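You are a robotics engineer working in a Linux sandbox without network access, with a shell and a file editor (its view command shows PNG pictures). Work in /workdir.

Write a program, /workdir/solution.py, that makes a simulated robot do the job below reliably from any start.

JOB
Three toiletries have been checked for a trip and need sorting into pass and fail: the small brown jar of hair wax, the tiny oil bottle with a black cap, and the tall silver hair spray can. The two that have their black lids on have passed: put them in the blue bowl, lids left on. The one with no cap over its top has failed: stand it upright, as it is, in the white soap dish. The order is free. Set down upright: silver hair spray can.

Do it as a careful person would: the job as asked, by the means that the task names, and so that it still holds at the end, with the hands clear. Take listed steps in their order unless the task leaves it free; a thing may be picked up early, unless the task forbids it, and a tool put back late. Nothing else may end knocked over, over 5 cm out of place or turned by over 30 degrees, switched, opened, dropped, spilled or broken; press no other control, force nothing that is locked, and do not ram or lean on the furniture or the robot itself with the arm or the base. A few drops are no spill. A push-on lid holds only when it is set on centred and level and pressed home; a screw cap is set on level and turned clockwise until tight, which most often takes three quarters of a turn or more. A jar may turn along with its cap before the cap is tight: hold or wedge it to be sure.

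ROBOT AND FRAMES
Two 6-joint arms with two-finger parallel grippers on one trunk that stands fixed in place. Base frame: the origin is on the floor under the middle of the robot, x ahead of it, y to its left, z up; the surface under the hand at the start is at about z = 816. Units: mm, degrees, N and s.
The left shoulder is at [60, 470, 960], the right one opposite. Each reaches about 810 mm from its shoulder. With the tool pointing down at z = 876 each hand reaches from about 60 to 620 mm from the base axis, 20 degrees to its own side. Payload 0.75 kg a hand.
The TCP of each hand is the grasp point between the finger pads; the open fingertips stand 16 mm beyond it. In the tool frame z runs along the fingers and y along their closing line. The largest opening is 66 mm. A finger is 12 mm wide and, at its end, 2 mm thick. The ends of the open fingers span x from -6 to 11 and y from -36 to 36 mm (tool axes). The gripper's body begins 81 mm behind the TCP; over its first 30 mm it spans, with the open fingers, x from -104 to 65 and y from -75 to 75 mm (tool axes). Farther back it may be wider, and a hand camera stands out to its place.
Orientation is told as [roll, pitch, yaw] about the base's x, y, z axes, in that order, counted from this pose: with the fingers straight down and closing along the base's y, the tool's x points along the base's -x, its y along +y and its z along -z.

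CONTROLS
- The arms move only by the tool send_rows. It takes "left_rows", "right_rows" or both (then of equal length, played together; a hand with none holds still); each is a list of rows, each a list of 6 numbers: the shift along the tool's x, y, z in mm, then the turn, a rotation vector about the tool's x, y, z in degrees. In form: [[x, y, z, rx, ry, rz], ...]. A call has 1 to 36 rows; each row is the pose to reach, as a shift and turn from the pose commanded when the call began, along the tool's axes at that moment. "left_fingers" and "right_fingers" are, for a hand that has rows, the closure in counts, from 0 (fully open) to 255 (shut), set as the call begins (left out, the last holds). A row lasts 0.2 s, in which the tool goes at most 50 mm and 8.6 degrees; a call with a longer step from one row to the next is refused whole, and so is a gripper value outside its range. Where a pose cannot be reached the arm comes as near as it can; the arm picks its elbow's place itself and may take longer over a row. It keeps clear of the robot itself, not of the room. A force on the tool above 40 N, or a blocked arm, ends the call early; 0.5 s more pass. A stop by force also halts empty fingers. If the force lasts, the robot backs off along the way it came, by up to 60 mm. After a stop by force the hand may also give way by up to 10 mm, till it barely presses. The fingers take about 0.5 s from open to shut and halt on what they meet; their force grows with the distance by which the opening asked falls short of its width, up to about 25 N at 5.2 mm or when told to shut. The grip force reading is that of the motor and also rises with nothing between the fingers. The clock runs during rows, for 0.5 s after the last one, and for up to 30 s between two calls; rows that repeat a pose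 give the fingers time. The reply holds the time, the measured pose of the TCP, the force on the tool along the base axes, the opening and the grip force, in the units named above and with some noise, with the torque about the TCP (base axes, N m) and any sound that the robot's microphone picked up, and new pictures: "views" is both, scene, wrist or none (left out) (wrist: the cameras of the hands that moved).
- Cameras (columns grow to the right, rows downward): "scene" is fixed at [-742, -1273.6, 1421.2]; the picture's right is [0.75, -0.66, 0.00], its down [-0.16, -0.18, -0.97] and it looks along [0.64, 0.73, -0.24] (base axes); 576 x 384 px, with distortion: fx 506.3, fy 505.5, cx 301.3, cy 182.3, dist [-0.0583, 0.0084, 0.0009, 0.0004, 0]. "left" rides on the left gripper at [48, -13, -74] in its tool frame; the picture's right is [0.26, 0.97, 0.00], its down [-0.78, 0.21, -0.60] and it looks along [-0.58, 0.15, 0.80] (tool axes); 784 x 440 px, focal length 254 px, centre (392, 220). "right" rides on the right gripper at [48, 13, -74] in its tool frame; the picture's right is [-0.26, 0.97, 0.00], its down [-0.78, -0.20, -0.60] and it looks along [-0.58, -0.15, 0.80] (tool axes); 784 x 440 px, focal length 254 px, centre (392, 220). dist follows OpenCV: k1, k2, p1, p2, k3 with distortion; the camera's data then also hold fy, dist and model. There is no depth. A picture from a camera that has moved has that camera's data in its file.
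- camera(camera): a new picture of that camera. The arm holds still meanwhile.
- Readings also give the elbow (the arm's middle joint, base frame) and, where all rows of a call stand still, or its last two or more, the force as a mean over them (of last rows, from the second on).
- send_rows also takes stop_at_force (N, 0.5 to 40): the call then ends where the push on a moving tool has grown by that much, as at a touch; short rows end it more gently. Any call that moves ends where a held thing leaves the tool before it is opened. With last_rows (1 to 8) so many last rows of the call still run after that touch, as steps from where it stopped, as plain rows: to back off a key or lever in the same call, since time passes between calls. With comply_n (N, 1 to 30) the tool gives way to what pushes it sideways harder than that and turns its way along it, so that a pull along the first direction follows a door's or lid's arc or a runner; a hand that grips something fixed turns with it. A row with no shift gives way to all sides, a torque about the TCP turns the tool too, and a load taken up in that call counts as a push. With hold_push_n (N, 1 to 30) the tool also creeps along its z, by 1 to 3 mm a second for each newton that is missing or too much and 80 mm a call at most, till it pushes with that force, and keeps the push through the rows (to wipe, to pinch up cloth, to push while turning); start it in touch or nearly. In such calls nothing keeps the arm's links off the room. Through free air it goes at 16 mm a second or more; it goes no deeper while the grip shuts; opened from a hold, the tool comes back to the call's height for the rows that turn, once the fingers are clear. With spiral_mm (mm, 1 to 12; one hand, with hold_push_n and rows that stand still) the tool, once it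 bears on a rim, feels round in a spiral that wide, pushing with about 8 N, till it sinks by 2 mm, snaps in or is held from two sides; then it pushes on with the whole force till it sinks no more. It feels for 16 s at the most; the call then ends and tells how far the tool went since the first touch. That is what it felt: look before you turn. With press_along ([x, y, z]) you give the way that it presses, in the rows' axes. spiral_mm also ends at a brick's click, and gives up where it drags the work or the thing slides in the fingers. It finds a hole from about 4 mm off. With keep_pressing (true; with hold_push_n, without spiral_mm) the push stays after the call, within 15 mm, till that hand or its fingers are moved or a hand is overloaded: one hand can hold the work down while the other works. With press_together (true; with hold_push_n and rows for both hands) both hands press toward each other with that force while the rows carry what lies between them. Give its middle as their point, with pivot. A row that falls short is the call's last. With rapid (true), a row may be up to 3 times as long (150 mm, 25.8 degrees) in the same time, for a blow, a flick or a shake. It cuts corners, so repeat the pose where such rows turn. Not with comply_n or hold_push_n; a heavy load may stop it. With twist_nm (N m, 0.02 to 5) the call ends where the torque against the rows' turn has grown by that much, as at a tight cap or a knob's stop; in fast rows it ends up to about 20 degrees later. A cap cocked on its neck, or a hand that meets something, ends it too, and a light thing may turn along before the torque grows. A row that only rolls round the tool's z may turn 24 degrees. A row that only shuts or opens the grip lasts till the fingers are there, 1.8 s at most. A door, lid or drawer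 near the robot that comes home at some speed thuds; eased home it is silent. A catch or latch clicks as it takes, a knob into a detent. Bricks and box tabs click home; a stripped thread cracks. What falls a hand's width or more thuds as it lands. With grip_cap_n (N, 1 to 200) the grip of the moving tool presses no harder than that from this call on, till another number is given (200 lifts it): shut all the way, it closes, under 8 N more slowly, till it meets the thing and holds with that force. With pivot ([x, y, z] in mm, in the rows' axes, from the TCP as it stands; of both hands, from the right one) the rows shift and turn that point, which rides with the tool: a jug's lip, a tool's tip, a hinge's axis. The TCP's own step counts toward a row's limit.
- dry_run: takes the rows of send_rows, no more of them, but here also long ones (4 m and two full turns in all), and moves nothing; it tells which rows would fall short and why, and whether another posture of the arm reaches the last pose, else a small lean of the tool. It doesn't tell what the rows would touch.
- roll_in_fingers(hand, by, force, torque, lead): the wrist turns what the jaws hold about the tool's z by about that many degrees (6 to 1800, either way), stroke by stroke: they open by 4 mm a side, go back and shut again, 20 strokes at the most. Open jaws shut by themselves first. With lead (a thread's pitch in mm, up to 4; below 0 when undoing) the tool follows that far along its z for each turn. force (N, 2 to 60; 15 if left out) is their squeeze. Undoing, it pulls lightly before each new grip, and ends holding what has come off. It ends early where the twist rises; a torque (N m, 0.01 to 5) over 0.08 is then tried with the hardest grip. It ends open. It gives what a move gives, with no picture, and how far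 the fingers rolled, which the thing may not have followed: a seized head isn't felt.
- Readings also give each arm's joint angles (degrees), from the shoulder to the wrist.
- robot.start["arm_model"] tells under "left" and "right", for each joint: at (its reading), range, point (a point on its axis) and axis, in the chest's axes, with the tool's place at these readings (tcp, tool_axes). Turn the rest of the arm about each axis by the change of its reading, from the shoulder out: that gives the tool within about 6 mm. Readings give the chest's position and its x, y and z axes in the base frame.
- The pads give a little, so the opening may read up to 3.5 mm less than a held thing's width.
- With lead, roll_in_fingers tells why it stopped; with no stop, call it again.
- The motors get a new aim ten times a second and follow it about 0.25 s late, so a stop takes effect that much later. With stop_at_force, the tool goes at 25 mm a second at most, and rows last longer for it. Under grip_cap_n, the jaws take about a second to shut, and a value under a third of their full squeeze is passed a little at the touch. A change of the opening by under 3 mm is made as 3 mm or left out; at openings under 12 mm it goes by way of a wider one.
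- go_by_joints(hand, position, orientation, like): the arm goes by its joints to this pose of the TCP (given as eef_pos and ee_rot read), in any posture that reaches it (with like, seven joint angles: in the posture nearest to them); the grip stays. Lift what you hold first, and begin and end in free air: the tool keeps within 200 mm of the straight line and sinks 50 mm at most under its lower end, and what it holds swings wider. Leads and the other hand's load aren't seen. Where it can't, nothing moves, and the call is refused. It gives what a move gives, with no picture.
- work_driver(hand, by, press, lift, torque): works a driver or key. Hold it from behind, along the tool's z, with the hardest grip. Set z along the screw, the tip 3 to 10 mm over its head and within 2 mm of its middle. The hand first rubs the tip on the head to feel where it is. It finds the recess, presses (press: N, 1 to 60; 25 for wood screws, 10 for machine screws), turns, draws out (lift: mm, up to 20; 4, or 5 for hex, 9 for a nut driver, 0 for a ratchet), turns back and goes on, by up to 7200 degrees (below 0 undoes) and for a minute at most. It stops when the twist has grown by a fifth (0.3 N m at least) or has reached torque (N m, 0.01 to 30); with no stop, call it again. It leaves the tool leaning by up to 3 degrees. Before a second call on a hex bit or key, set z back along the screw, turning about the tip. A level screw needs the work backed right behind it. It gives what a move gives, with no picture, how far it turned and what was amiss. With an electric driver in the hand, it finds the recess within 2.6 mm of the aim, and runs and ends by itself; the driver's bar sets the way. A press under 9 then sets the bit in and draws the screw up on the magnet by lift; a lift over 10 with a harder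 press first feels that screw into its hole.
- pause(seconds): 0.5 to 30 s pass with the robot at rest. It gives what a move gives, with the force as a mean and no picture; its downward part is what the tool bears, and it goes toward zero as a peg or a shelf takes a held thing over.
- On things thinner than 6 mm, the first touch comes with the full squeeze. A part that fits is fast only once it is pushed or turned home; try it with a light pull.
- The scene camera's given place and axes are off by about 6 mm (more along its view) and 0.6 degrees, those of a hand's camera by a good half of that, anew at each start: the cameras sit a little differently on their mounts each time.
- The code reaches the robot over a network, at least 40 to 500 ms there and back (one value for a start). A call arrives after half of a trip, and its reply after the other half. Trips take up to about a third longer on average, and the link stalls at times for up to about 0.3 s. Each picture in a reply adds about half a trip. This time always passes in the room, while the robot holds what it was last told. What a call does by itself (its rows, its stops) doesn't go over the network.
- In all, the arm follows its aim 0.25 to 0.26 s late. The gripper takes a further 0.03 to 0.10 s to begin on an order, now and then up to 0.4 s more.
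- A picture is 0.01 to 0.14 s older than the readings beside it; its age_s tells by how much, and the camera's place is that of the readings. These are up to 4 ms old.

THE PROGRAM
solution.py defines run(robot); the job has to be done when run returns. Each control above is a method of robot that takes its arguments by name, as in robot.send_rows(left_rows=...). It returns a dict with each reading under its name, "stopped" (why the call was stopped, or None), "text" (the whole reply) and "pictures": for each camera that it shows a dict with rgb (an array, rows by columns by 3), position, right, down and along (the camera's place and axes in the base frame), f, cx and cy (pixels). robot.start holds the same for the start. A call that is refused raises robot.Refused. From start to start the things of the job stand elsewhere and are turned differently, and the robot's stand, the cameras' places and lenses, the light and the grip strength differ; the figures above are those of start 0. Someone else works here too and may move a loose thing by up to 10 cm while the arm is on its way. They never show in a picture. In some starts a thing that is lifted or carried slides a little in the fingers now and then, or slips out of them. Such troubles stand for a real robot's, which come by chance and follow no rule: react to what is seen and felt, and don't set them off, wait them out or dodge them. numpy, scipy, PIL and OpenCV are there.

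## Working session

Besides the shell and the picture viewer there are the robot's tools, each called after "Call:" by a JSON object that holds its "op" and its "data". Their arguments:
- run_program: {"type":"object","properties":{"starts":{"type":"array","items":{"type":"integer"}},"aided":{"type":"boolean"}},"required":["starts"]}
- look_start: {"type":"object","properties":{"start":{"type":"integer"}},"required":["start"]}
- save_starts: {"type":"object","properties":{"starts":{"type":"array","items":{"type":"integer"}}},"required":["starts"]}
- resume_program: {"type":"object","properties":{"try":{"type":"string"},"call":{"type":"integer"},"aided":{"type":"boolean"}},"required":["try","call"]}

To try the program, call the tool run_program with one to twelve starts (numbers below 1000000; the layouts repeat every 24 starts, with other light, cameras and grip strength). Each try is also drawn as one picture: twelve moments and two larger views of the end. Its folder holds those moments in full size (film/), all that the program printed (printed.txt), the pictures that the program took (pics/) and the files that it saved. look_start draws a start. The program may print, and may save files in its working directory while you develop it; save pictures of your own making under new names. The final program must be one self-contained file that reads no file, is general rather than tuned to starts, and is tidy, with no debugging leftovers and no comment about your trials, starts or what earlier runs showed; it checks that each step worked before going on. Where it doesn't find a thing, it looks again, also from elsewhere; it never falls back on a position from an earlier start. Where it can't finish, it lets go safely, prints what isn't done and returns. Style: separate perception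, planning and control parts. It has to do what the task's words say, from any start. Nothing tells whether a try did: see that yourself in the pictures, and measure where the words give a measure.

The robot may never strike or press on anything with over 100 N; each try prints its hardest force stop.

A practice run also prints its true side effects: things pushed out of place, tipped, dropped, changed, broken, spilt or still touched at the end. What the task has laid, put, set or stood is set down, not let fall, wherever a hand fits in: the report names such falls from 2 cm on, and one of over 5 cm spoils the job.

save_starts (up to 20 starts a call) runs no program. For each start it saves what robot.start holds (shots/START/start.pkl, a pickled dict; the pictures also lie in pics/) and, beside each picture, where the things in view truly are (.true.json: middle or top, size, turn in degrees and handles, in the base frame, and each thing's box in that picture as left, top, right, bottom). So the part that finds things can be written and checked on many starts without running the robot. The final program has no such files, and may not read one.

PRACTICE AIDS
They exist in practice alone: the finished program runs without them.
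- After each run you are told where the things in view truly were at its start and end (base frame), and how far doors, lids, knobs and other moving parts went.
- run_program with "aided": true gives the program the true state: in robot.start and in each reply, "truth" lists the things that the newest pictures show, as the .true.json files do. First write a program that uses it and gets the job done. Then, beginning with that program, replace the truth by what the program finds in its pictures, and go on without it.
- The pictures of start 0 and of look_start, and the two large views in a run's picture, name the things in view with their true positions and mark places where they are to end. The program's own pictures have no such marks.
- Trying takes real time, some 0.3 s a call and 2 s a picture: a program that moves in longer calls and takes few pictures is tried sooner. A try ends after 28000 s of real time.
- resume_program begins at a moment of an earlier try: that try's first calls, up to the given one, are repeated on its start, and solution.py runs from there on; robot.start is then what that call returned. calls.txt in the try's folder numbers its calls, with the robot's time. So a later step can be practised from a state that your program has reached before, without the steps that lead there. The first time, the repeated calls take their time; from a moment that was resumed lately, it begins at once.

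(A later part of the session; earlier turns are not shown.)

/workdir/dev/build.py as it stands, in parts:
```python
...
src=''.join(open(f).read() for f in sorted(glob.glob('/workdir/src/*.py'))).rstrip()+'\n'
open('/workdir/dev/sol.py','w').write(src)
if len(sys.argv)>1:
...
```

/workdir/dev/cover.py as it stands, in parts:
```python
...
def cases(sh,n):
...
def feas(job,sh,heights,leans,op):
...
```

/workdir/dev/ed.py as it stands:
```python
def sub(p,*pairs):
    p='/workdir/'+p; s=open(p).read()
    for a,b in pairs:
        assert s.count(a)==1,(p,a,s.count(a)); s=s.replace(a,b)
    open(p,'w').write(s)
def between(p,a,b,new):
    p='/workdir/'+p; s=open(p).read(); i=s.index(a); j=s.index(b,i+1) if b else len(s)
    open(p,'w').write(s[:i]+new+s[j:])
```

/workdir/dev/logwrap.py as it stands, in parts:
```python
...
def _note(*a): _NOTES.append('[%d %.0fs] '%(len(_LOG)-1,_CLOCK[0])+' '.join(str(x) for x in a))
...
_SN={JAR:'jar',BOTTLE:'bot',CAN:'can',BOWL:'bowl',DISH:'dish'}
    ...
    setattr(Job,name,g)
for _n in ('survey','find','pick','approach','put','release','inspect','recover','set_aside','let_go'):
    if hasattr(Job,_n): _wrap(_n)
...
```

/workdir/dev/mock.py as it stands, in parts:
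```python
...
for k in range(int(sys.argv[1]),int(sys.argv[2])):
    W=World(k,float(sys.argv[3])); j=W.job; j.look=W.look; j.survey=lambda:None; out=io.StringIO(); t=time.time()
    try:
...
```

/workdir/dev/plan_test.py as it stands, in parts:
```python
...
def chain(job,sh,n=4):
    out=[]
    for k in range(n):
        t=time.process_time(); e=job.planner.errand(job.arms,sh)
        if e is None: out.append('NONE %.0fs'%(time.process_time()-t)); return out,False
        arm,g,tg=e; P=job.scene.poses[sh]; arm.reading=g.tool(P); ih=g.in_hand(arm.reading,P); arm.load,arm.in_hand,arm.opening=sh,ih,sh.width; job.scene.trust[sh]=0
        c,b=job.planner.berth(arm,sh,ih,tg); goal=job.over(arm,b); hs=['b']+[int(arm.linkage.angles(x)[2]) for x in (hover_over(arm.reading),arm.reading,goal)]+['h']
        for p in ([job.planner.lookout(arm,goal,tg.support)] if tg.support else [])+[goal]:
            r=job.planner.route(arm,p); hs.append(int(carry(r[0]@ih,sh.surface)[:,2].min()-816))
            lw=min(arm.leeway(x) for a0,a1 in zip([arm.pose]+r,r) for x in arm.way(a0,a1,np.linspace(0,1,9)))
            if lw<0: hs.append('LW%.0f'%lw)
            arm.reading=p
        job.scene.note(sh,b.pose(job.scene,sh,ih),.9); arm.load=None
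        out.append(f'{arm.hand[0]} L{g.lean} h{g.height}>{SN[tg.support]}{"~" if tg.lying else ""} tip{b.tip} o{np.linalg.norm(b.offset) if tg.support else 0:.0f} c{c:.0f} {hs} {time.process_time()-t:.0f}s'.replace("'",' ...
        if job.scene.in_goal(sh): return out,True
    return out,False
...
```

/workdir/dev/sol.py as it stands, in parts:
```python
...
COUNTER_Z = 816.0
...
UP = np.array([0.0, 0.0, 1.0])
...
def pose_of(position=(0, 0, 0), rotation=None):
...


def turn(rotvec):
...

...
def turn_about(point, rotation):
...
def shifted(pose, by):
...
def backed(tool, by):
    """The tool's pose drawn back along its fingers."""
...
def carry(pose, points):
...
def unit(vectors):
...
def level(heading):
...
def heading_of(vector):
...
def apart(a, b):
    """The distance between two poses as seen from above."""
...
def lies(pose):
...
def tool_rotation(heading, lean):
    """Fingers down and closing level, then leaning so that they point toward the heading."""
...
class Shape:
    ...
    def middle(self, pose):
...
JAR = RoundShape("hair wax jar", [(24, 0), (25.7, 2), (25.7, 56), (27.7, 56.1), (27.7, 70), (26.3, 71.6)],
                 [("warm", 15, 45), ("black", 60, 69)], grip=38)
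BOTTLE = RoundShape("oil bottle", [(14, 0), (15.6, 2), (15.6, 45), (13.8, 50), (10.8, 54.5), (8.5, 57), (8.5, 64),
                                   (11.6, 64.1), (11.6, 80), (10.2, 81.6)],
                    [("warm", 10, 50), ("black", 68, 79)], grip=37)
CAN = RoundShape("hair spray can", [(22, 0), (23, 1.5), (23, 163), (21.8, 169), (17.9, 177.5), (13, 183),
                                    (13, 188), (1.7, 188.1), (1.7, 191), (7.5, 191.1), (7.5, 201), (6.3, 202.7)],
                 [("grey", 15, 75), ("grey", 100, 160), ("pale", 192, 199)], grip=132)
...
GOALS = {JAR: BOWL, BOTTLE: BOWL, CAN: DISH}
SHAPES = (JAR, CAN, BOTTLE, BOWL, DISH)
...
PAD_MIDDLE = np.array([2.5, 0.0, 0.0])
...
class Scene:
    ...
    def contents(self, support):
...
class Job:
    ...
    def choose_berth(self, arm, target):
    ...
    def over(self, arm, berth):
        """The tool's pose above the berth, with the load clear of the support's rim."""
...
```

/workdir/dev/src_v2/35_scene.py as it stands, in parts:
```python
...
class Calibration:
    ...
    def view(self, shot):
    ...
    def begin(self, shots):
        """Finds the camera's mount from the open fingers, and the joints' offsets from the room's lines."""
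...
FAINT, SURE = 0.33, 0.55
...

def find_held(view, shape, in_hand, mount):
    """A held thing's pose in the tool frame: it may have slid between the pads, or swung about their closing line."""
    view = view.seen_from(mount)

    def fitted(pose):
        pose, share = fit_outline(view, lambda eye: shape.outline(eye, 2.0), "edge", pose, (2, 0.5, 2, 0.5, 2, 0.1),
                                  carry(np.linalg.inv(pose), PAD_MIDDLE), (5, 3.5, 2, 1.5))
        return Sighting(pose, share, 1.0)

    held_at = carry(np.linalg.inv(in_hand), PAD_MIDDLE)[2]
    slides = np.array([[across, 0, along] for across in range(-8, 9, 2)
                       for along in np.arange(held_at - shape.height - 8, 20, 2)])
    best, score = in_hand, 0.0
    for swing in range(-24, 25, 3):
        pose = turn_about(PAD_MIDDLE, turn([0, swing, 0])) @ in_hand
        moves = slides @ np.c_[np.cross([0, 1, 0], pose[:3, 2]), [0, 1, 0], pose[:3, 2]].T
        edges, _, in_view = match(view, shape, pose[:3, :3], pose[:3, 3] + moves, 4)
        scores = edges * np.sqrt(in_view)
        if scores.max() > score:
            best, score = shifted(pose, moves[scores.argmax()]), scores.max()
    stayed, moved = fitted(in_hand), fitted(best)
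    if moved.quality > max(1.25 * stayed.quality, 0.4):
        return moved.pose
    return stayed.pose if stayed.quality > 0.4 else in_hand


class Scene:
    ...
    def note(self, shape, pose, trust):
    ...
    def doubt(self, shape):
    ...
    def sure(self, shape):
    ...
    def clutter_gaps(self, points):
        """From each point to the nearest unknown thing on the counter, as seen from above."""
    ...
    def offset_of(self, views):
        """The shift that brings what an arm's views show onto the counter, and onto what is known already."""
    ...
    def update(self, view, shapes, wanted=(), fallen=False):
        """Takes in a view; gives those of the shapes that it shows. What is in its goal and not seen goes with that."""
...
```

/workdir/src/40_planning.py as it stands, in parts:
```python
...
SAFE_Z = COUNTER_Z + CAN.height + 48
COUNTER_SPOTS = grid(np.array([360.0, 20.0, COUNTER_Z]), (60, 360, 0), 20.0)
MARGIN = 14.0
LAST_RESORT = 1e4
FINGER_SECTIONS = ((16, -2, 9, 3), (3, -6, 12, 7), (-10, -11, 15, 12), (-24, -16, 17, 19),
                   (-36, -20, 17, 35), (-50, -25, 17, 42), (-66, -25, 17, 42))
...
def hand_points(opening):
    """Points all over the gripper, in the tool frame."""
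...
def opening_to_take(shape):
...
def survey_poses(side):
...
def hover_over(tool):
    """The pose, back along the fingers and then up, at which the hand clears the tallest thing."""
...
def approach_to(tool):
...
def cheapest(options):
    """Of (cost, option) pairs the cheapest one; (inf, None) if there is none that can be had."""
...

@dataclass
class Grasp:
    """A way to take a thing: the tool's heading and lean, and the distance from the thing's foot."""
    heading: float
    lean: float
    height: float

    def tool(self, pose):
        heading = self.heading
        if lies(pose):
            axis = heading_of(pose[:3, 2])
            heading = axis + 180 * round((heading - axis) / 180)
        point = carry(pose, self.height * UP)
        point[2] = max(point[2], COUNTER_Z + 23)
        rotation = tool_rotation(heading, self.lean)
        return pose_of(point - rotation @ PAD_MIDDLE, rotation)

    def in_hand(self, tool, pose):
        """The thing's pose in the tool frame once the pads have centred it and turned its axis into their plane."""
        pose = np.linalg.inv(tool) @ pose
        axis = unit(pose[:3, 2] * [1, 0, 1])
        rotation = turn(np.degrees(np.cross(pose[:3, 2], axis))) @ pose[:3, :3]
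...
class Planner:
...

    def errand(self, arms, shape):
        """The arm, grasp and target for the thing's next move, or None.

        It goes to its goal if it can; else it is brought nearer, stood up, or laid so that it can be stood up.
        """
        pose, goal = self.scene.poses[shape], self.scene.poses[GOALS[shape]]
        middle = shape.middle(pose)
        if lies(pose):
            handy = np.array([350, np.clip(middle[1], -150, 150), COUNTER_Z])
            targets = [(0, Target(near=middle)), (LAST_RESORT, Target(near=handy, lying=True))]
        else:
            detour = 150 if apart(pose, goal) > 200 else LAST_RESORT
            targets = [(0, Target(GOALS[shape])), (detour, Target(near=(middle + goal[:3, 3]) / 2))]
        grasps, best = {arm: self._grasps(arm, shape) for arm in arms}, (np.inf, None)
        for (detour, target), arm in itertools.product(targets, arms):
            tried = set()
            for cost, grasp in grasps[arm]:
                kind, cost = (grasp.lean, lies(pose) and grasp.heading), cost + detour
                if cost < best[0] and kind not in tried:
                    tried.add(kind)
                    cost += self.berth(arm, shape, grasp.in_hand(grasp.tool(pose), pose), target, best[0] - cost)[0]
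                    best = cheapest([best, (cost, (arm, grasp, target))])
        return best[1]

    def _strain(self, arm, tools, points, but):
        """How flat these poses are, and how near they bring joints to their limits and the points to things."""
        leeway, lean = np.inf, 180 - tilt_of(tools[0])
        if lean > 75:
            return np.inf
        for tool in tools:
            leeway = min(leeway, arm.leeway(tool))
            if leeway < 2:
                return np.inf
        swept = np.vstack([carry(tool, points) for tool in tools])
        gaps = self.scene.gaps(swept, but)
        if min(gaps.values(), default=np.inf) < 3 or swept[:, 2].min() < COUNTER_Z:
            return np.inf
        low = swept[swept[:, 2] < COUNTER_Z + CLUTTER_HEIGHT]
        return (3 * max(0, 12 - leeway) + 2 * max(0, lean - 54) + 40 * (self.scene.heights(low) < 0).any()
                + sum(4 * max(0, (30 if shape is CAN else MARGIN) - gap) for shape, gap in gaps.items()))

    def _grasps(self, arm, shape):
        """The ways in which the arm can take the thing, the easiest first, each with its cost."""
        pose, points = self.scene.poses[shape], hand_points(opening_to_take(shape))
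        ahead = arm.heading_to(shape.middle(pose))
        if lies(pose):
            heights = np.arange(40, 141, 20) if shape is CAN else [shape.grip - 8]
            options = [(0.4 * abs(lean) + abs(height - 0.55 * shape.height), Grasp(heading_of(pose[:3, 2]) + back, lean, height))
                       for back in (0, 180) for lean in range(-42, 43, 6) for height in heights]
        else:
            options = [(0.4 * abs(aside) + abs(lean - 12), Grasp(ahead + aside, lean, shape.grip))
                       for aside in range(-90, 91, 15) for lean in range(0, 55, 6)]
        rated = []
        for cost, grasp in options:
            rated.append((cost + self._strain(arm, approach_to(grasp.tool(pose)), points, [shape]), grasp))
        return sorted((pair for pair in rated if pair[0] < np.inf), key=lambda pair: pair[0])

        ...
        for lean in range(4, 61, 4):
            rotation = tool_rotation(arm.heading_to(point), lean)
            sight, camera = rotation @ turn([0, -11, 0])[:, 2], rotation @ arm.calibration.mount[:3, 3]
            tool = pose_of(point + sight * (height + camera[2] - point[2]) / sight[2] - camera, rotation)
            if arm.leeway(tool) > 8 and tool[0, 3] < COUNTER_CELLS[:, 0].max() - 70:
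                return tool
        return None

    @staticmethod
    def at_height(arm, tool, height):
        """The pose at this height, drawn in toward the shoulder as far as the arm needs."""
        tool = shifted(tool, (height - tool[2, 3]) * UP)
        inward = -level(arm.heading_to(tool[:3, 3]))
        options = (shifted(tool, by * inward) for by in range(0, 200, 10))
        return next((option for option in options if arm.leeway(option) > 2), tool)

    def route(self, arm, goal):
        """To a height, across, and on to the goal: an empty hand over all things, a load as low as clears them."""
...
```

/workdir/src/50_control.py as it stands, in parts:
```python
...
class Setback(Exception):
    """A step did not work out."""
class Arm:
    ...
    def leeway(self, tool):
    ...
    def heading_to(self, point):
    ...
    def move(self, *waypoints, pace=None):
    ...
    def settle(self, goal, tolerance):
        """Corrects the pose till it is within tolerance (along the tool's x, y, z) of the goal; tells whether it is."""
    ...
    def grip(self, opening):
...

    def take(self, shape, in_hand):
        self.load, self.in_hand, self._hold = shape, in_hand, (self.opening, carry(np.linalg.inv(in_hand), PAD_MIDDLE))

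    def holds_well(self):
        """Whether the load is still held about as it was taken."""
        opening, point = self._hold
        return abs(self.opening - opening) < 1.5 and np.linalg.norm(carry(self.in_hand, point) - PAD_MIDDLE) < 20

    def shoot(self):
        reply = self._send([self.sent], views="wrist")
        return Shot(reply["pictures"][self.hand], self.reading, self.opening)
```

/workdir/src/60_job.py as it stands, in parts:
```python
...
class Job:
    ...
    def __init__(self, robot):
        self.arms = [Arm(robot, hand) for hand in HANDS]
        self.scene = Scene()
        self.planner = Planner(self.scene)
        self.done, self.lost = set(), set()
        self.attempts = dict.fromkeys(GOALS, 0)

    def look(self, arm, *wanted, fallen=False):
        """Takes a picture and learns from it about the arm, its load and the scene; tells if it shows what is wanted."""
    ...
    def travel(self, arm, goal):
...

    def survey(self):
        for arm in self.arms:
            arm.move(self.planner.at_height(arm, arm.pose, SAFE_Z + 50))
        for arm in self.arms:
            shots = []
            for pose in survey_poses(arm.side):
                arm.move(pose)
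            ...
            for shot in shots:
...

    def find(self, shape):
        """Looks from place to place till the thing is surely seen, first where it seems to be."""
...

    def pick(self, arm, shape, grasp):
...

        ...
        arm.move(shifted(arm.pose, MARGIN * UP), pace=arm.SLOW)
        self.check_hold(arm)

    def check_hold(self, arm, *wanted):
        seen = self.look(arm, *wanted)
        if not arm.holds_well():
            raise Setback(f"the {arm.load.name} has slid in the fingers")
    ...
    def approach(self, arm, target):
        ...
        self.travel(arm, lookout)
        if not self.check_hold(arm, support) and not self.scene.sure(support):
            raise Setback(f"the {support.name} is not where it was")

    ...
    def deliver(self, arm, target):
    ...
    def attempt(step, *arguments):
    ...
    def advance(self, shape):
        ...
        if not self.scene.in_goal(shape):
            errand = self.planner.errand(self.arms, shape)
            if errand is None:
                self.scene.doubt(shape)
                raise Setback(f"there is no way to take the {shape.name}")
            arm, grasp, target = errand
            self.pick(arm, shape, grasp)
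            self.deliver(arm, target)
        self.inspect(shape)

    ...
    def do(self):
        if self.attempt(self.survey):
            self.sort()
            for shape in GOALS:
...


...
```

```bash
cd /workdir; cat > /tmp/e.py <<'E'
import sys; sys.path.insert(0,'/workdir/dev')
from ed import *
between('src/50_control.py','    def take(','    def shoot(','''    def take(self, shape, in_hand):
        self.load, self.in_hand = shape, in_hand
        self._hold = self.opening, held_at(in_hand)

    def holds_well(self, slack):
        """Whether the load is held as wide as it was taken, and has slid along its axis by less than this."""
        opening, height = self._hold
        return abs(self.opening - opening) < 1.5 and abs(held_at(self.in_hand) - height) < slack

''')
sub('src/35_scene.py',('''    held_at = carry(np.linalg.inv(in_hand), PAD_MIDDLE)[2]
''',''),('np.arange(held_at - shape.height - 8','np.arange(held_at(in_hand) - shape.height - 8'),
('def find_held(','''def held_at(in_hand):
    """How far from a held thing's foot the pads are."""
    return carry(np.linalg.inv(in_hand), PAD_MIDDLE)[2]


def find_held('''))
sub('src/40_planning.py',
('''@dataclass
class Target:''','''@dataclass
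class Shove:
    """A way to push a lying thing lengthwise with shut fingers: to its top (1) or foot (-1), the tool's heading and lean."""
    way: int
    heading: float
    lean: float
    RUN_UP, LENGTH = 18.0, 70.0

    def ahead(self, pose):
        return self.way * level(heading_of(pose[:3, 2]))

    def tools(self, shape, pose):
        """The tool's poses before and after the push."""
        tip = shape.middle(pose) - (shape.height / 2 + self.RUN_UP) * self.ahead(pose)
        rotation = tool_rotation(self.heading, self.lean)
        start = pose_of(np.r_[tip[:2], COUNTER_Z + 10] - rotation @ FINGERTIP, rotation)
        return start, shifted(start, (self.RUN_UP + self.LENGTH) * self.ahead(pose))


@dataclass
class Target:'''),
('MARGIN = 14.0\n','MARGIN = 14.0\nFINGERTIP = np.array([3.5, 0.0, 16.0])\n'),
('''    def errand(self, arms, shape):
        """The arm, grasp and target for the thing's next move, or None.
''','''    def errand(self, handicaps, shape):
        """The arm, grasp and target for the thing's next move, or None. handicaps: an added cost for each arm.
'''),
('for arm in arms}, (np.inf, None)\n        for (detour, target), arm in itertools.product(targets, arms):','for arm in handicaps}, (np.inf, None)\n        for (detour, target), arm in itertools.product(targets, handicaps):'),
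('cost + detour\n','cost + detour + handicaps[arm]\n'),
('''    def _strain(''','''    def shove(self, arms, shape):
        """The arm and the push that best bring a lying thing out of a tight spot, or None. A spray button is never pushed."""
        pose, points, options = self.scene.poses[shape], hand_points(0), []
        for way in (1,) if shape is CAN else (1, -1):
            ahead = Shove(way, 0, 0).ahead(pose)
            solid = self.scene.solid(shape) + Shove.LENGTH * ahead
            room = min(self.scene.room(solid, [shape]), self.scene.clutter_gaps(solid).min(), 40)
            for arm, aside, lean in itertools.product(arms, range(-90, 91, 15), range(-42, 49, 6)):
                shove = Shove(way, arm.heading_to(pose[:3, 3]) + aside, lean)
                start, end = shove.tools(shape, pose)
                tools = approach_to(start) + [(start + end) / 2, end, backed(end, 50), backed(end, 100)]
                cost = 0.4 * (abs(aside) + abs(lean)) - 5 * room + abs(solid[:, 0].mean() - COUNTER_SPOTS[:, 0].mean())
                options.append((cost + self._strain(arm, tools, points, [shape]), (arm, shove)))
        return cheapest(options)[1]

    def _strain('''))
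between('src/60_job.py','    def survey(self):','    def find(','''    def survey(self, arm):
        for each in self.arms:
            each.move(self.planner.at_height(each, each.pose, max(each.pose[2, 3], SAFE_Z + 50)))
        shots = []
        for pose in survey_poses(arm.side):
            arm.move(pose)
            shots.append(arm.shoot())
        arm.calibration.begin(shots)
        arm.calibration.shift = self.scene.offset_of([arm.calibration.view(shot) for shot in shots])
        for shot in shots:
            self.scene.update(arm.calibration.view(shot), SHAPES)

''')
sub('src/60_job.py',
('''        self.check_hold(arm)

    def check_hold(self, arm, *wanted):
        seen = self.look(arm, *wanted)
        if not arm.holds_well():''','''        self.check_hold(arm, 6)

    def check_hold(self, arm, slack, *wanted):
        seen = self.look(arm, *wanted)
        if not arm.holds_well(slack):'''),
('self.check_hold(arm, support)','self.check_hold(arm, 20, support)'),
('''            errand = self.planner.errand(self.arms, shape)
            if errand is None:
                self.scene.doubt(shape)
                raise Setback(f"there is no way to take the {shape.name}")
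            arm, grasp, target = errand
            self.pick(arm, shape, grasp)
            self.deliver(arm, target)
''','''            errand = self.planner.errand(self.handicaps[shape], shape)
            if errand:
                arm, grasp, target = errand
                self.handicaps[shape][arm] += 30
                self.pick(arm, shape, grasp)
                self.deliver(arm, target)
            else:
                self.shove(shape)
'''),
('''        self.attempts = dict.fromkeys(GOALS, 0)
''','''        self.attempts = dict.fromkeys(GOALS, 0)
        self.handicaps = {shape: dict.fromkeys(self.arms, 0) for shape in GOALS}
'''),
('''    @staticmethod
    def withdraw(''','''    def shove(self, shape):
        """Pushes a thing that lies where the fingers cannot get round it out into the open."""
        plan = self.planner.shove(self.arms, shape) if lies(self.scene.poses[shape]) else None
        if plan is None:
            self.scene.doubt(shape)
            raise Setback(f"there is no way to take the {shape.name}")
        arm, shove = plan
        aimed = shove.tools(shape, self.scene.poses[shape])[0]
        self.travel(arm, hover_over(aimed))
        self.look(arm, shape)
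        pose = self.scene.poses[shape]
        start, end = shove.tools(shape, pose)
        if not self.scene.sure(shape) or apart(start, aimed) > 28:
            raise Setback(f"the {shape.name} is not where it was")
        arm.grip(0)
        arm.move(backed(start, 70), pace=arm.CARRY)
        arm.move(start, pace=arm.SLOW)
        if not arm.settle(start, (5, 5, 5)):
            raise Setback(f"the fingers did not get behind the {shape.name}")
        self.scene.note(shape, shifted(pose, shove.LENGTH * shove.ahead(pose)), FAINT)
        arm.move(end, pace=arm.SLOW / 2)
        arm.move(backed(end, 100), pace=arm.CARRY)
        self.withdraw(arm)

    @staticmethod
    def withdraw('''),
('''        if self.attempt(self.survey):
''','''        if all(self.attempt(self.survey, arm) or self.attempt(self.survey, arm) for arm in self.arms):
'''))
sub('dev/plan_test.py',('job.planner.errand(job.arms,sh)','job.planner.errand(dict.fromkeys(job.arms,0),sh)'))
sub('dev/mock.py',('j.survey=lambda:None','j.survey=lambda a:None'))
sub('dev/logwrap.py',("'put','release'","'put','shove','release'"))
E
python3 /tmp/e.py; python3 dev/build.py; cd dev; cat > cover2.py <<'E'
from cover import *
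sh={'jar':JAR,'bot':BOTTLE}[sys.argv[1]]; ok=0
for k,job,d,ang in cases(sh,40):
    out=[]
    for n in range(4):
        if feas(job,sh,[sh.grip-8],range(-42,43,6),opening_to_take(sh)): ok+=1; break
        t=time.time(); p=job.planner.shove(job.arms,sh)
        if p is None: out.append('NONE'); break
        arm,s=p; P=job.scene.poses[sh]; job.scene.poses[sh]=shifted(P,s.LENGTH*s.ahead(P))
        out.append('%s L%d a%d r%d x%d'%(arm.hand[0],s.lean,s.heading-arm.heading_to(P[:3,3]),min(job.scene.room(job.scene.solid(sh),[sh]),job.scene.clutter_gaps(job.scene.solid(sh)).min()),sh.middle(job.scene.poses[sh])[0]))
    if out: print(k,int(d),int(ang),'|'.join(out),end=';  ')
print(ok)
E
(python3 cover2.py jar > /tmp/c1.txt &); python3 cover2.py bot; sleep 10; cat /tmp/c1.txt
```

```text
0 113 67 r L-18 a60 r27 x310|l L42 a0 r1 x365;  1 103 -94 l L48 a-15 r34 x352;  3 128 123 l L30 a-30 r27 x338|l L24 a-30 r30 x407|l L30 a-30 r27 x338|l L24 a-30 r30 x407;  6 99 111 l L30 a-15 r28 x392;  7 92 93 l L30 a-45 r25 x436|l L36 a0 r14 x367|l L30 a-45 r25 x436|l L36 a0 r14 x367;  8 95 -79 r L36 a-30 r20 x292;  11 118 -63 l L18 a0 r26 x277|l L36 a0 r26 x325|l L18 a0 r26 x277|l L36 a0 r26 x325;  12 85 -100 r L42 a-45 r22 x329;  15 97 82 r L36 a-45 r23 x331;  16 77 106 l L48 a15 r19 x402;  17 114 -104 r L0 a-15 r48 x381;  18 108 108 l L30 a15 r44 x294;  19 127 -54 l L30 a0 r24 x327|l L30 a0 r21 x393|l L30 a0 r24 x327|l L30 a0 r21 x393;  20 107 82 r L0 a0 r31 x483;  23 80 114 r L48 a-75 r24 x351;  25 85 112 NONE;  26 113 90 l L42 a15 r40 x276;  27 84 -112 l L36 a-45 r27 x253;  29 111 -93 l L30 a0 r40 x311;  30 101 77 r L0 a-15 r33 x356;  31 123 -67 l L42 a-15 r22 x390|l L30 a-29 r32 x332;  32 100 -65 l L42 a30 r38 x333;  38 127 109 l L30 a0 r38 x327|l L24 a0 r51 x257;  35
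0 113 67 r L-18 a60 r39 x200;  1 103 -94 l L36 a0 r16 x352;  3 128 123 l L30 a-30 r11 x338|l L18 a-45 r16 x407|l L30 a-30 r11 x338|l L18 a-45 r16 x407;  7 107 -99 l L18 a-15 r23 x233;  9 118 -118 l L36 a0 r18 x373;  10 136 -73 l L36 a0 r31 x333;  11 118 -63 l L18 a15 r3 x374|l L12 a0 r12 x325|l L18 a15 r3 x374|l L12 a0 r12 x325;  15 97 82 r L42 a-45 r15 x282;  17 114 -104 r L0 a-15 r33 x381;  18 108 108 l L30 a15 r29 x294;  19 127 -54 l L30 a0 r8 x327|l L30 a0 r17 x393|l L30 a0 r8 x327|l L30 a0 r17 x393;  20 107 82 r L0 a0 r0 x416;  26 113 90 r L36 a-30 r22 x276;  29 111 -93 l L30 a0 r22 x311;  30 101 77 r L0 a-15 r22 x356;  31 123 -67 l L30 a-30 r48 x505|r L18 a15 r19 x447|l L30 a-30 r48 x505|r L18 a15 r19 x447;  32 113 88 r L6 a29 r24 x308;  38 127 109 l L24 a0 r23 x327|l L12 a0 r40 x257;  36
```

```bash
cd /workdir; cat > /tmp/e.py <<'E'
import sys; sys.path.insert(0,'/workdir/dev')
from ed import *
between('src/40_planning.py','@dataclass\nclass Shove:','@dataclass\nclass Target:','''@dataclass
class Shove:
    """A way to push a lying thing lengthwise with shut fingers: how far toward its top, and the tool's heading and lean."""
    length: float
    heading: float = 0.0
    lean: float = 0.0

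    def outcome(self, pose):
        return shifted(pose, self.length * level(heading_of(pose[:3, 2])))

    def tools(self, shape, pose):
        """The tool's poses before and after the push."""
        ahead, rotation = np.sign(self.length) * level(heading_of(pose[:3, 2])), tool_rotation(self.heading, self.lean)
        end = shape.middle(pose) - shape.height / 2 * ahead
        touching = pose_of(np.r_[end[:2], COUNTER_Z + 10] - rotation @ FINGERTIP, rotation)
        return shifted(touching, -18 * ahead), shifted(touching, abs(self.length) * ahead)


''')
between('src/40_planning.py','    def shove(','    def _strain(','''    def shove(self, arms, shape):
        """The arm and the push that best bring a lying thing to where it can be taken, or None. The can's top is spared."""
        pose, points, options = self.scene.poses[shape], hand_points(0), []
        for length in (50, 85, 120) if shape is CAN else (50, 85, 120, -50, -85, -120):
            outcome = Shove(length).outcome(pose)
            solid = carry(outcome, shape.surface)
            room = min(self.scene.room(solid, [shape]), self.scene.clutter_gaps(solid).min(), 40)
            taking = cheapest(pair for arm in arms for pair in self._grasps(arm, shape, outcome))[0]
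            astray = np.linalg.norm(COUNTER_SPOTS - shape.middle(outcome) * [1, 1, 0] - COUNTER_Z * UP, axis=1).min()
            cost = min(taking, 300) + 0.5 * abs(length) + 3 * astray - 5 * room
            for arm, aside, lean in itertools.product(arms if astray < 70 else [], range(-90, 91, 15), range(-42, 49, 6)):
                shove = Shove(length, arm.heading_to(pose[:3, 3]) + aside, lean)
                start, end = shove.tools(shape, pose)
                tools = approach_to(start) + [(start + end) / 2, end, backed(end, 50), backed(end, 100)]
                options.append((cost + 0.4 * (abs(aside) + abs(lean)) + self._strain(arm, tools, points, [shape]), (arm, shove)))
        return cheapest(options)[1]

''')
sub('src/40_planning.py',('self._grasps(arm, shape) for arm in handicaps','self._grasps(arm, shape, pose) for arm in handicaps'),
('def _grasps(self, arm, shape):','def _grasps(self, arm, shape, pose):'),
('''        pose, points = self.scene.poses[shape], hand_points(opening_to_take(shape))
        ahead = arm.heading_to(shape.middle(pose))
''','''        points, ahead = hand_points(opening_to_take(shape)), arm.heading_to(shape.middle(pose))
'''),('for lean in range(-42, 43, 6) for height in heights','for lean in range(-42, 55, 6) for height in heights'))
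sub('src/60_job.py',('shifted(pose, shove.LENGTH * shove.ahead(pose))','shove.outcome(pose)'))
sub('dev/cover2.py',('shifted(P,s.LENGTH*s.ahead(P))','s.outcome(P)'),("range(-42,43,6)","range(-42,55,6)"),("'%s L%d a%d","'%d %s L%d a%d"),("(arm.hand[0],s.lean","(s.length,arm.hand[0],s.lean"))
E
python3 /tmp/e.py; python3 dev/build.py; cd dev; (python3 cover2.py jar > /tmp/c1.txt &); time python3 cover2.py bot; sleep 10; cat /tmp/c1.txt
```

```text
0 113 67 -120 r L-18 a60 r0 x349;  1 103 -94 -85 l L48 a-15 r40 x338;  3 128 123 50 l L30 a-15 r28 x358|120 l L24 a-30 r42 x239;  6 99 111 -120 l L30 a-15 r22 x440;  7 92 93 120 l L36 a-45 r40 x250;  8 95 -79 -120 r L36 a-30 r38 x315;  11 118 -63 -120 l L30 a0 r33 x242;  12 85 -100 -120 r L42 a-45 r51 x329;  15 97 82 -120 r L36 a-45 r42 x349;  16 77 106 -85 l L42 a0 r27 x416;  17 114 -104 -50 r L0 a-15 r40 x393;  18 108 108 -85 l L30 a15 r53 x304;  19 127 -54 -120 l L30 a0 r28 x281;  20 107 82 85 r L0 a0 r0 x408;  23 80 114 -85 r L48 a-75 r27 x357;  25 85 112 NONE;  26 113 90 -120 r L36 a-30 r62 x288;  27 84 -112 -50 l L36 a-45 r17 x272;  29 111 -93 -85 l L30 a0 r45 x296;  30 101 77 85 r L0 a-15 r41 x349;  31 123 -67 -120 l L36 a0 r27 x349;  32 100 -65 120 l L42 a30 r51 x360;  38 127 109 85 l L24 a0 r38 x312;  39
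0 113 67 -50 r L-18 a60 r8 x294|-85 r L-18 a60 r2 x361;  1 103 -94 -120 l L36 a0 r46 x305;  3 128 123 50 l L24 a-30 r9 x358|120 l L18 a15 r31 x239;  7 107 -99 -50 l L18 a-15 r14 x252;  9 118 -118 -50 l L36 a0 r20 x386;  10 136 -73 -120 r L6 a0 r40 x285;  11 118 -63 50 l L24 a0 r16 x360;  15 97 82 -120 r L36 a-45 r28 x349;  17 114 -104 -85 r L0 a-15 r36 x373;  18 108 108 -85 l L30 a15 r39 x304;  19 127 -54 50 l L24 a0 r1 x439;  20 107 82 85 r L0 a0 r0 x408;  26 113 90 -120 r L36 a-30 r48 x288;  29 111 -93 -85 l L30 a0 r29 x296;  30 101 77 120 r L0 a-15 r41 x332;  31 123 -67 -50 r L12 a0 r14 x406|-85 r L12 a0 r19 x337;  32 113 88 85 r L6 a29 r31 x294;  38 127 109 120 l L18 a30 r31 x277;  40
real	1m28.730s
user	1m27.465s
sys	0m0.155s
```

```bash
cd /workdir; cat > /tmp/e.py <<'E'
import sys; sys.path.insert(0,'/workdir/dev')
from ed import *
sub('src/40_planning.py',('arms if astray < 70 else []','arms if astray < 70 and room > 3 else []'))
E
python3 /tmp/e.py; cat > dev/sabot.py <<'E'

# ---- practice only: makes mishaps of our own to try the recovery; the mode follows the start number
_S=int(_os.getcwd().rsplit('start',1)[1].split('_')[0]); _rng=np.random.default_rng(_S)
_MODE={1:'can',2:'jar',3:'bot',4:'candish',5:'jarbowl',6:'botbowl',7:'shift',8:'shiftgoal'}.get(_S//240 if _S>=240 else 0); _DID=set()
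def _drop(self,arm,tilt):
    P=arm.pose; _note('SABOTAGE',_MODE)
    if tilt:
        for _ in range(50):
            h=_rng.uniform(0,360); T=turn_about(P[:3,3],turn(tilt*level(h)))@P
            land=(T@arm.in_hand)[:3,3]+110*unit((T@arm.in_hand)[:3,2]*[1,1,0])*(arm.load is CAN)
            if arm.leeway(T)>3 and 290<land[0]<450: break
        arm.move(T)
    arm.load=None; arm.grip(66); arm.move(backed(arm.pose,100)); raise Setback('own drop')
_put0=Job.put
def _put(self,arm,target):
    n=_SN[arm.load]
    if target.support and n not in _DID and _MODE and _MODE.startswith(n):
        _DID.add(n)
        if _MODE!=n: self.travel(arm,self.over(arm,self.choose_berth(arm,target)))
        _drop(self,arm,{'can':16,'candish':16,'jar':35,'bot':20,'jarbowl':25,'botbowl':15}[_MODE])
    return _put0(self,arm,target)
Job.put=_put
def _fake(self,sh):
    for _ in range(99):
        d=_rng.uniform(40,100)*level(_rng.uniform(0,360)); Q=shifted(self.scene.poses[sh],d)
        if 280<Q[0,3]<470 and all(apart(Q,P)>o.radius+sh.radius+5 for o,P in self.scene.poses.items() if o is not sh and GOALS.get(o) is not sh): break
    for o in [sh]+self.scene.contents(sh): self.scene.poses[o]=shifted(self.scene.poses[o],d)
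    _note('SABOTAGE belief',_SN[sh],d)
_pick0=Job.pick
def _pick(self,arm,shape,grasp):
    if _MODE=='shift' and shape not in _DID: _DID.add(shape); _fake(self,shape)
    return _pick0(self,arm,shape,grasp)
Job.pick=_pick
_app0=Job.approach
def _app(self,arm,target):
    if _MODE=='shiftgoal' and arm.load not in _DID: _DID.add(arm.load); _fake(self,target.support)
    return _app0(self,arm,target)
Job.approach=_app
E
python3 dev/build.py logwrap.py sabot.py; cd dev; timeout 300 python3 mock.py 7 9 0.08 | cut -c1-300
```

```text
7 3 83 14s ['slide'] 
8 3 104 11s ['slide', 'slide'] hair wax jar has slid in fingers. 
```

Call:
{"op": "run_program", "data": {"starts": [240,485,727,964,1208,1451], "aided": true}}

```text
start 240: the program ran to its end; ended at 694 s after 251 calls; force stops 0; side effects: hair spray tipped; picture: runs/012_start240/film.png
truly, at the start (base frame, mm): hair wax tin middle [283.0, -90.0, 850.0], turned -90.0 degrees; small plastic bowl middle [355.0, -263.0, 852.0], turned 40.0 degrees; oil dropper bottle middle [243.0, -10.0, 856.0], turned -90.0 degrees; hair spray can middle [443.0, 9.0, 910.0], turned 107.0 degrees; soap dish top [439.0, 181.0, 826.0], turned -169.0 degrees; spray button middle [443.0, 9.0, 1013.0], slid to -0.0 (shut 0.0, open 3.0); lid middle [243.0, -10.0, 890.0], turned -90.0 degrees; wax tin lid middle [283.0, -90.0, 880.0], turned -90.0 degrees; pumice stone middle [393.0, -80.0, 833.0], turned -90.0 degrees; soap dish middle [439.0, 181.0, 828.0], turned -169.0 degrees
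truly, at the end (base frame, mm): hair wax tin middle [368.0, -256.0, 857.0], turned -43.0 degrees; small plastic bowl middle [357.0, -265.0, 852.0], turned 41.0 degrees; oil dropper bottle middle [336.0, -282.0, 864.0], turned -160.0 degrees; hair spray can middle [301.0, 113.0, 839.0], turned -16.0 degrees; soap dish top [439.0, 181.0, 826.0], turned -169.0 degrees; lid middle [338.0, -284.0, 898.0], turned -160.0 degrees; wax tin lid middle [368.0, -256.0, 887.0], turned -43.0 degrees; spray button middle [329.0, 212.0, 839.0], slid to -0.0 (shut 0.0, open 3.0); soap dish middle [439.0, 181.0, 828.0], turned -169.0 degrees; sponge middle [580.0, 420.0, 832.0]; toothbrush middle [530.0, -600.0, 824.0], turned -95.0 degrees; nail brush middle [580.0, 530.0, 833.0], turned -5.0 degrees
truly, parts that move: spray button slides from 0 (shut) to 3 (open) mm: -0 at the start, -0 to 3 on the way, -0 at the end; drain stopper slides from 0 (shut) to 11 (open) mm: -0 at the start, -0 to -0 on the way, -0 at the end; soap pump slides from 0 (shut) to 15 (open) mm: -0 at the start, -0 to -0 on the way, -0 at the end; right cupboard door turns from 0 (shut) to 95 (open) degrees: 0 at the start, 0 to 0 on the way, 0 at the end; left cupboard door turns from 0 (shut) to 95 (open) degrees: 0 at the start, 0 to 0 on the way, 0 at the end; top towel drawer slides from 0 (shut) to 400 (open) mm: 0 at the start, 0 to 0 on the way, 0 at the end
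Setback: own drop.
Setback: the hair spray can is not where it was.
Setback: the hair spray can is not where it was.
Setback: the hair spray can is not where it was.
Setback: the oil bottle has slid in the fingers.
Setback: the hair spray can slipped out of the fingers.
Setback: the hair spray can is not where it was.
Setback: there is no way to set the hair spray can down.
Setback: there is no way to set the hair spray can down.
Setback: there is no way to set the hair spray can down.
Setback: the hair spray can is not where it was.
Setback: the hair spray can is not where it was.
Setback: the right arm stopped: a pose was out of reach.
Done: the hair wax jar in the blue bowl.
Done: the oil bottle in the blue bowl.
NOT DONE: the hair spray can in the soap dish.

start 485: the program ran to its end; ended at 537 s after 292 calls; force stops 0; side effects: wash bowl was pushed out of place; picture: runs/012_start485/film.png
truly, at the start (base frame, mm): hair wax tin middle [380.0, 7.0, 850.0], turned -90.0 degrees; small plastic bowl middle [418.0, -196.0, 852.0], turned -113.0 degrees; oil dropper bottle middle [340.0, 87.0, 856.0], turned -90.0 degrees; hair spray can middle [414.0, 130.0, 910.0], turned 22.0 degrees; soap dish top [428.0, 268.0, 826.0], turned -147.0 degrees; spray button middle [414.0, 130.0, 1013.0], slid to -0.0 (shut 0.0, open 3.0); wax tin lid middle [380.0, 7.0, 880.0], turned -90.0 degrees; lid middle [340.0, 87.0, 890.0], turned -90.0 degrees; pumice stone middle [490.0, 17.0, 833.0], turned -90.0 degrees; soap dish middle [428.0, 268.0, 828.0], turned -147.0 degrees
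truly, at the end (base frame, mm): hair wax tin middle [526.0, -198.0, 855.0], turned -52.0 degrees; small plastic bowl middle [546.0, -223.0, 867.0], turned -112.0 degrees; oil dropper bottle middle [415.0, -342.0, 856.0], turned -89.0 degrees; hair spray can middle [428.0, 268.0, 919.0], turned 37.0 degrees; soap dish top [428.0, 268.0, 826.0], turned -147.0 degrees; spray button middle [428.0, 268.0, 1022.0], slid to -0.0 (shut 0.0, open 3.0); lid middle [415.0, -342.0, 890.0], turned -89.0 degrees; soap dish middle [428.0, 268.0, 828.0], turned -147.0 degrees; wax tin lid middle [506.0, -220.0, 851.0], turned -52.0 degrees; toothbrush middle [580.0, -550.0, 824.0], turned -95.0 degrees
truly, parts that move: spray button slides from 0 (shut) to 3 (open) mm: -0 at the start, -0 to -0 on the way, -0 at the end; right cupboard door turns from 0 (shut) to 95 (open) degrees: 0 at the start, 0 to 0 on the way, 0 at the end; left cupboard door turns from 0 (shut) to 95 (open) degrees: 0 at the start, 0 to 0 on the way, 0 at the end; top toiletry drawer slides from 0 (shut) to 400 (open) mm: 0 at the start, 0 to 0 on the way, 0 at the end
Setback: own drop.
Setback: the oil bottle did not come to rest.
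Setback: the hair wax jar is not where it was left.
Setback: the hair wax jar is not where it was left.
Setback: the blue bowl is nowhere to be seen.
NOT DONE: the hair wax jar in the blue bowl.
NOT DONE: the oil bottle in the blue bowl.
Done: the hair spray can in the soap dish.

start 727: the program ran to its end; ended at 758 s after 220 calls; force stops 0; side effects: essential oil/cap is still touched; essential oil was dropped, not set down; oil dropper bottle was let fall 8 cm into its place; picture: runs/012_start727/film.png
truly, at the start (base frame, mm): hair wax tin middle [330.0, 31.0, 850.0], turned -90.0 degrees; small plastic bowl middle [343.0, -119.0, 852.0], turned 167.0 degrees; oil dropper bottle middle [290.0, 111.0, 856.0], turned -90.0 degrees; hair spray can middle [358.0, 153.0, 910.0], turned -124.0 degrees; soap dish top [351.0, 385.0, 826.0], turned -71.0 degrees; spray button middle [358.0, 153.0, 1013.0], slid to -0.0 (shut 0.0, open 3.0); wax tin lid middle [330.0, 31.0, 880.0], turned -90.0 degrees; lid middle [290.0, 111.0, 890.0], turned -90.0 degrees; pumice stone middle [440.0, 41.0, 833.0], turned -90.0 degrees; soap dish middle [351.0, 385.0, 828.0], turned -71.0 degrees
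truly, at the end (base frame, mm): hair wax tin middle [354.0, -106.0, 857.0], turned -100.0 degrees; small plastic bowl middle [344.0, -117.0, 852.0], turned 167.0 degrees; oil dropper bottle middle [205.0, -47.0, 838.0], turned -108.0 degrees; hair spray can middle [352.0, 385.0, 919.0], turned -97.0 degrees; soap dish top [351.0, 385.0, 826.0], turned -71.0 degrees; spray button middle [352.0, 385.0, 1022.0], slid to -0.0 (shut 0.0, open 3.0); soap dish middle [351.0, 385.0, 828.0], turned -71.0 degrees; toothbrush middle [530.0, -500.0, 824.0], turned -95.0 degrees; wax tin lid middle [354.0, -106.0, 887.0], turned -100.0 degrees; sponge middle [580.0, 520.0, 832.0]; toothbrush middle [600.0, -490.0, 824.0], turned -86.0 degrees
truly, parts that move: spray button slides from 0 (shut) to 3 (open) mm: -0 at the start, -0 to -0 on the way, -0 at the end; right cupboard door turns from 0 (shut) to 95 (open) degrees: 0 at the start, 0 to 0 on the way, 0 at the end; left cupboard door turns from 0 (shut) to 95 (open) degrees: 0 at the start, 0 to 0 on the way, 0 at the end
Setback: own drop.
Setback: the oil bottle is not where it was.
Setback: the oil bottle is not where it was.
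Setback: the oil bottle is not where it was.
Setback: the oil bottle is not where it was.
Setback: the oil bottle is not where it was.
Setback: the oil bottle is not where it was.
Setback: the oil bottle is not where it was.
Setback: the oil bottle is not where it was.
Setback: the oil bottle is not where it was.
Done: the hair wax jar in the blue bowl.
NOT DONE: the oil bottle in the blue bowl.
Done: the hair spray can in the soap dish.

start 964: the program ran to its end; ended at 413 s after 211 calls; force stops 0; side effects: none; picture: runs/012_start964/film.png
truly, at the start (base frame, mm): hair wax tin middle [380.0, -39.0, 850.0], turned -90.0 degrees; small plastic bowl middle [448.0, -236.0, 852.0], turned -92.0 degrees; oil dropper bottle middle [340.0, 41.0, 856.0], turned -90.0 degrees; hair spray can middle [306.0, 111.0, 910.0], turned -87.0 degrees; soap dish top [378.0, 298.0, 826.0], turned -119.0 degrees; spray button middle [306.0, 111.0, 1013.0], slid to -0.0 (shut 0.0, open 3.0); wax tin lid middle [380.0, -39.0, 880.0], turned -90.0 degrees; lid middle [340.0, 41.0, 890.0], turned -90.0 degrees; pumice stone middle [490.0, -29.0, 833.0], turned -90.0 degrees; soap dish middle [378.0, 298.0, 828.0], turned -119.0 degrees
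truly, at the end (base frame, mm): hair wax tin middle [460.0, -227.0, 857.0], turned -107.0 degrees; small plastic bowl middle [450.0, -236.0, 852.0], turned -90.0 degrees; oil dropper bottle middle [430.0, -257.0, 865.0], turned -86.0 degrees; hair spray can middle [378.0, 298.0, 919.0], turned -63.0 degrees; spray button middle [378.0, 298.0, 1022.0], slid to -0.0 (shut 0.0, open 3.0); lid middle [434.0, -260.0, 899.0], turned -86.0 degrees; soap dish middle [377.0, 298.0, 828.0], turned -119.0 degrees; wax tin lid middle [460.0, -227.0, 887.0], turned -107.0 degrees
truly, parts that move: spray button slides from 0 (shut) to 3 (open) mm: -0 at the start, -0 to -0 on the way, -0 at the end; soap pump slides from 0 (shut) to 15 (open) mm: -0 at the start, -0 to -0 on the way, -0 at the end; drain stopper slides from 0 (shut) to 11 (open) mm: -0 at the start, -0 to -0 on the way, -0 at the end; right cupboard door turns from 0 (shut) to 95 (open) degrees: 0 at the start, 0 to 0 on the way, 0 at the end; left cupboard door turns from 0 (shut) to 95 (open) degrees: 0 at the start, 0 to 0 on the way, 0 at the end
Setback: own drop.
Setback: the hair spray can is not where it was left.
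Setback: the oil bottle has slid in the fingers.
Done: the hair wax jar in the blue bowl.
Done: the oil bottle in the blue bowl.
Done: the hair spray can in the soap dish.

start 1208: the program ran to its end; ended at 247 s after 110 calls; force stops 0; side effects: none; picture: runs/012_start1208/film.png
truly, at the start (base frame, mm): hair wax tin middle [366.0, -40.0, 850.0], turned -90.0 degrees; small plastic bowl middle [351.0, -207.0, 852.0], turned 113.0 degrees; oil dropper bottle middle [326.0, 40.0, 856.0], turned -90.0 degrees; hair spray can middle [446.0, 73.0, 910.0], turned 98.0 degrees; soap dish top [310.0, 268.0, 826.0], turned -130.0 degrees; spray button middle [446.0, 73.0, 1013.0], slid to -0.0 (shut 0.0, open 3.0); lid middle [326.0, 40.0, 890.0], turned -90.0 degrees; wax tin lid middle [366.0, -40.0, 880.0], turned -90.0 degrees; soap dish middle [310.0, 268.0, 828.0], turned -130.0 degrees; pumice stone middle [476.0, -30.0, 833.0], turned -90.0 degrees
truly, at the end (base frame, mm): hair wax tin middle [365.0, -203.0, 857.0], turned -84.0 degrees; small plastic bowl middle [351.0, -207.0, 852.0], turned 113.0 degrees; oil dropper bottle middle [328.0, -223.0, 864.0], turned -122.0 degrees; hair spray can middle [309.0, 267.0, 919.0], turned 111.0 degrees; spray button middle [309.0, 267.0, 1022.0], slid to -0.0 (shut 0.0, open 3.0); lid middle [328.0, -222.0, 899.0], turned -122.0 degrees; wax tin lid middle [365.0, -203.0, 887.0], turned -84.0 degrees; soap dish middle [310.0, 268.0, 828.0], turned -130.0 degrees; toothbrush middle [530.0, -550.0, 824.0], turned -95.0 degrees; sponge middle [580.0, 470.0, 832.0]; nail brush middle [580.0, 580.0, 833.0], turned -5.0 degrees; toothbrush middle [600.0, -540.0, 824.0], turned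 -86.0 degrees
truly, parts that move: spray button slides from 0 (shut) to 3 (open) mm: -0 at the start, -0 to -0 on the way, -0 at the end; soap pump slides from 0 (shut) to 15 (open) mm: -0 at the start, -0 to -0 on the way, -0 at the end; drain stopper slides from 0 (shut) to 11 (open) mm: -0 at the start, -0 to -0 on the way, -0 at the end; left cupboard door turns from 0 (shut) to 95 (open) degrees: 0 at the start, 0 to 0 on the way, 0 at the end; right cupboard door turns from 0 (shut) to 95 (open) degrees: 0 at the start, 0 to 0 on the way, 0 at the end
Setback: own drop.
Done: the hair wax jar in the blue bowl.
Done: the oil bottle in the blue bowl.
Done: the hair spray can in the soap dish.

start 1451: the program ran to its end; ended at 242 s after 111 calls; force stops 0; side effects: essential oil was dropped, not set down; oil dropper bottle was let fall 7 cm into its place; picture: runs/012_start1451/film.png
truly, at the start (base frame, mm): hair wax tin middle [330.0, 20.0, 850.0], turned -90.0 degrees; small plastic bowl middle [366.0, -162.0, 852.0], turned 56.0 degrees; oil dropper bottle middle [290.0, 100.0, 856.0], turned -90.0 degrees; hair spray can middle [278.0, 163.0, 910.0], turned -57.0 degrees; soap dish top [368.0, 361.0, 826.0], turned 21.0 degrees; wax tin lid middle [330.0, 20.0, 880.0], turned -90.0 degrees; spray button middle [278.0, 163.0, 1013.0], slid to -0.0 (shut 0.0, open 3.0); lid middle [290.0, 100.0, 890.0], turned -90.0 degrees; soap dish middle [368.0, 361.0, 828.0], turned 21.0 degrees; pumice stone middle [440.0, 30.0, 833.0], turned -90.0 degrees; sponge middle [580.0, 470.0, 832.0]; nail brush middle [580.0, 580.0, 833.0], turned -5.0 degrees
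truly, at the end (base frame, mm): hair wax tin middle [376.0, -150.0, 857.0], turned -106.0 degrees; small plastic bowl middle [366.0, -162.0, 852.0], turned 56.0 degrees; oil dropper bottle middle [340.0, -172.0, 846.0], turned -155.0 degrees; hair spray can middle [367.0, 359.0, 919.0], turned -22.0 degrees; soap dish top [368.0, 361.0, 826.0], turned 21.0 degrees; spray button middle [367.0, 359.0, 1022.0], slid to -0.0 (shut 0.0, open 3.0); soap dish middle [368.0, 361.0, 828.0], turned 21.0 degrees; wax tin lid middle [376.0, -150.0, 887.0], turned -106.0 degrees; toothbrush middle [530.0, -550.0, 824.0], turned -95.0 degrees; lid middle [325.0, -141.0, 846.0], turned -155.0 degrees; sponge middle [580.0, 470.0, 832.0]; toothbrush middle [600.0, -540.0, 824.0], turned -86.0 degrees; nail brush middle [580.0, 580.0, 833.0], turned -5.0 degrees
truly, parts that move: spray button slides from 0 (shut) to 3 (open) mm: -0 at the start, -0 to -0 on the way, -0 at the end; right cupboard door turns from 0 (shut) to 95 (open) degrees: 0 at the start, 0 to 0 on the way, 0 at the end; left cupboard door turns from 0 (shut) to 95 (open) degrees: 0 at the start, 0 to 0 on the way, 0 at the end
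Setback: own drop.
Done: the hair wax jar in the blue bowl.
Done: the oil bottle in the blue bowl.
Done: the hair spray can in the soap dish.
```

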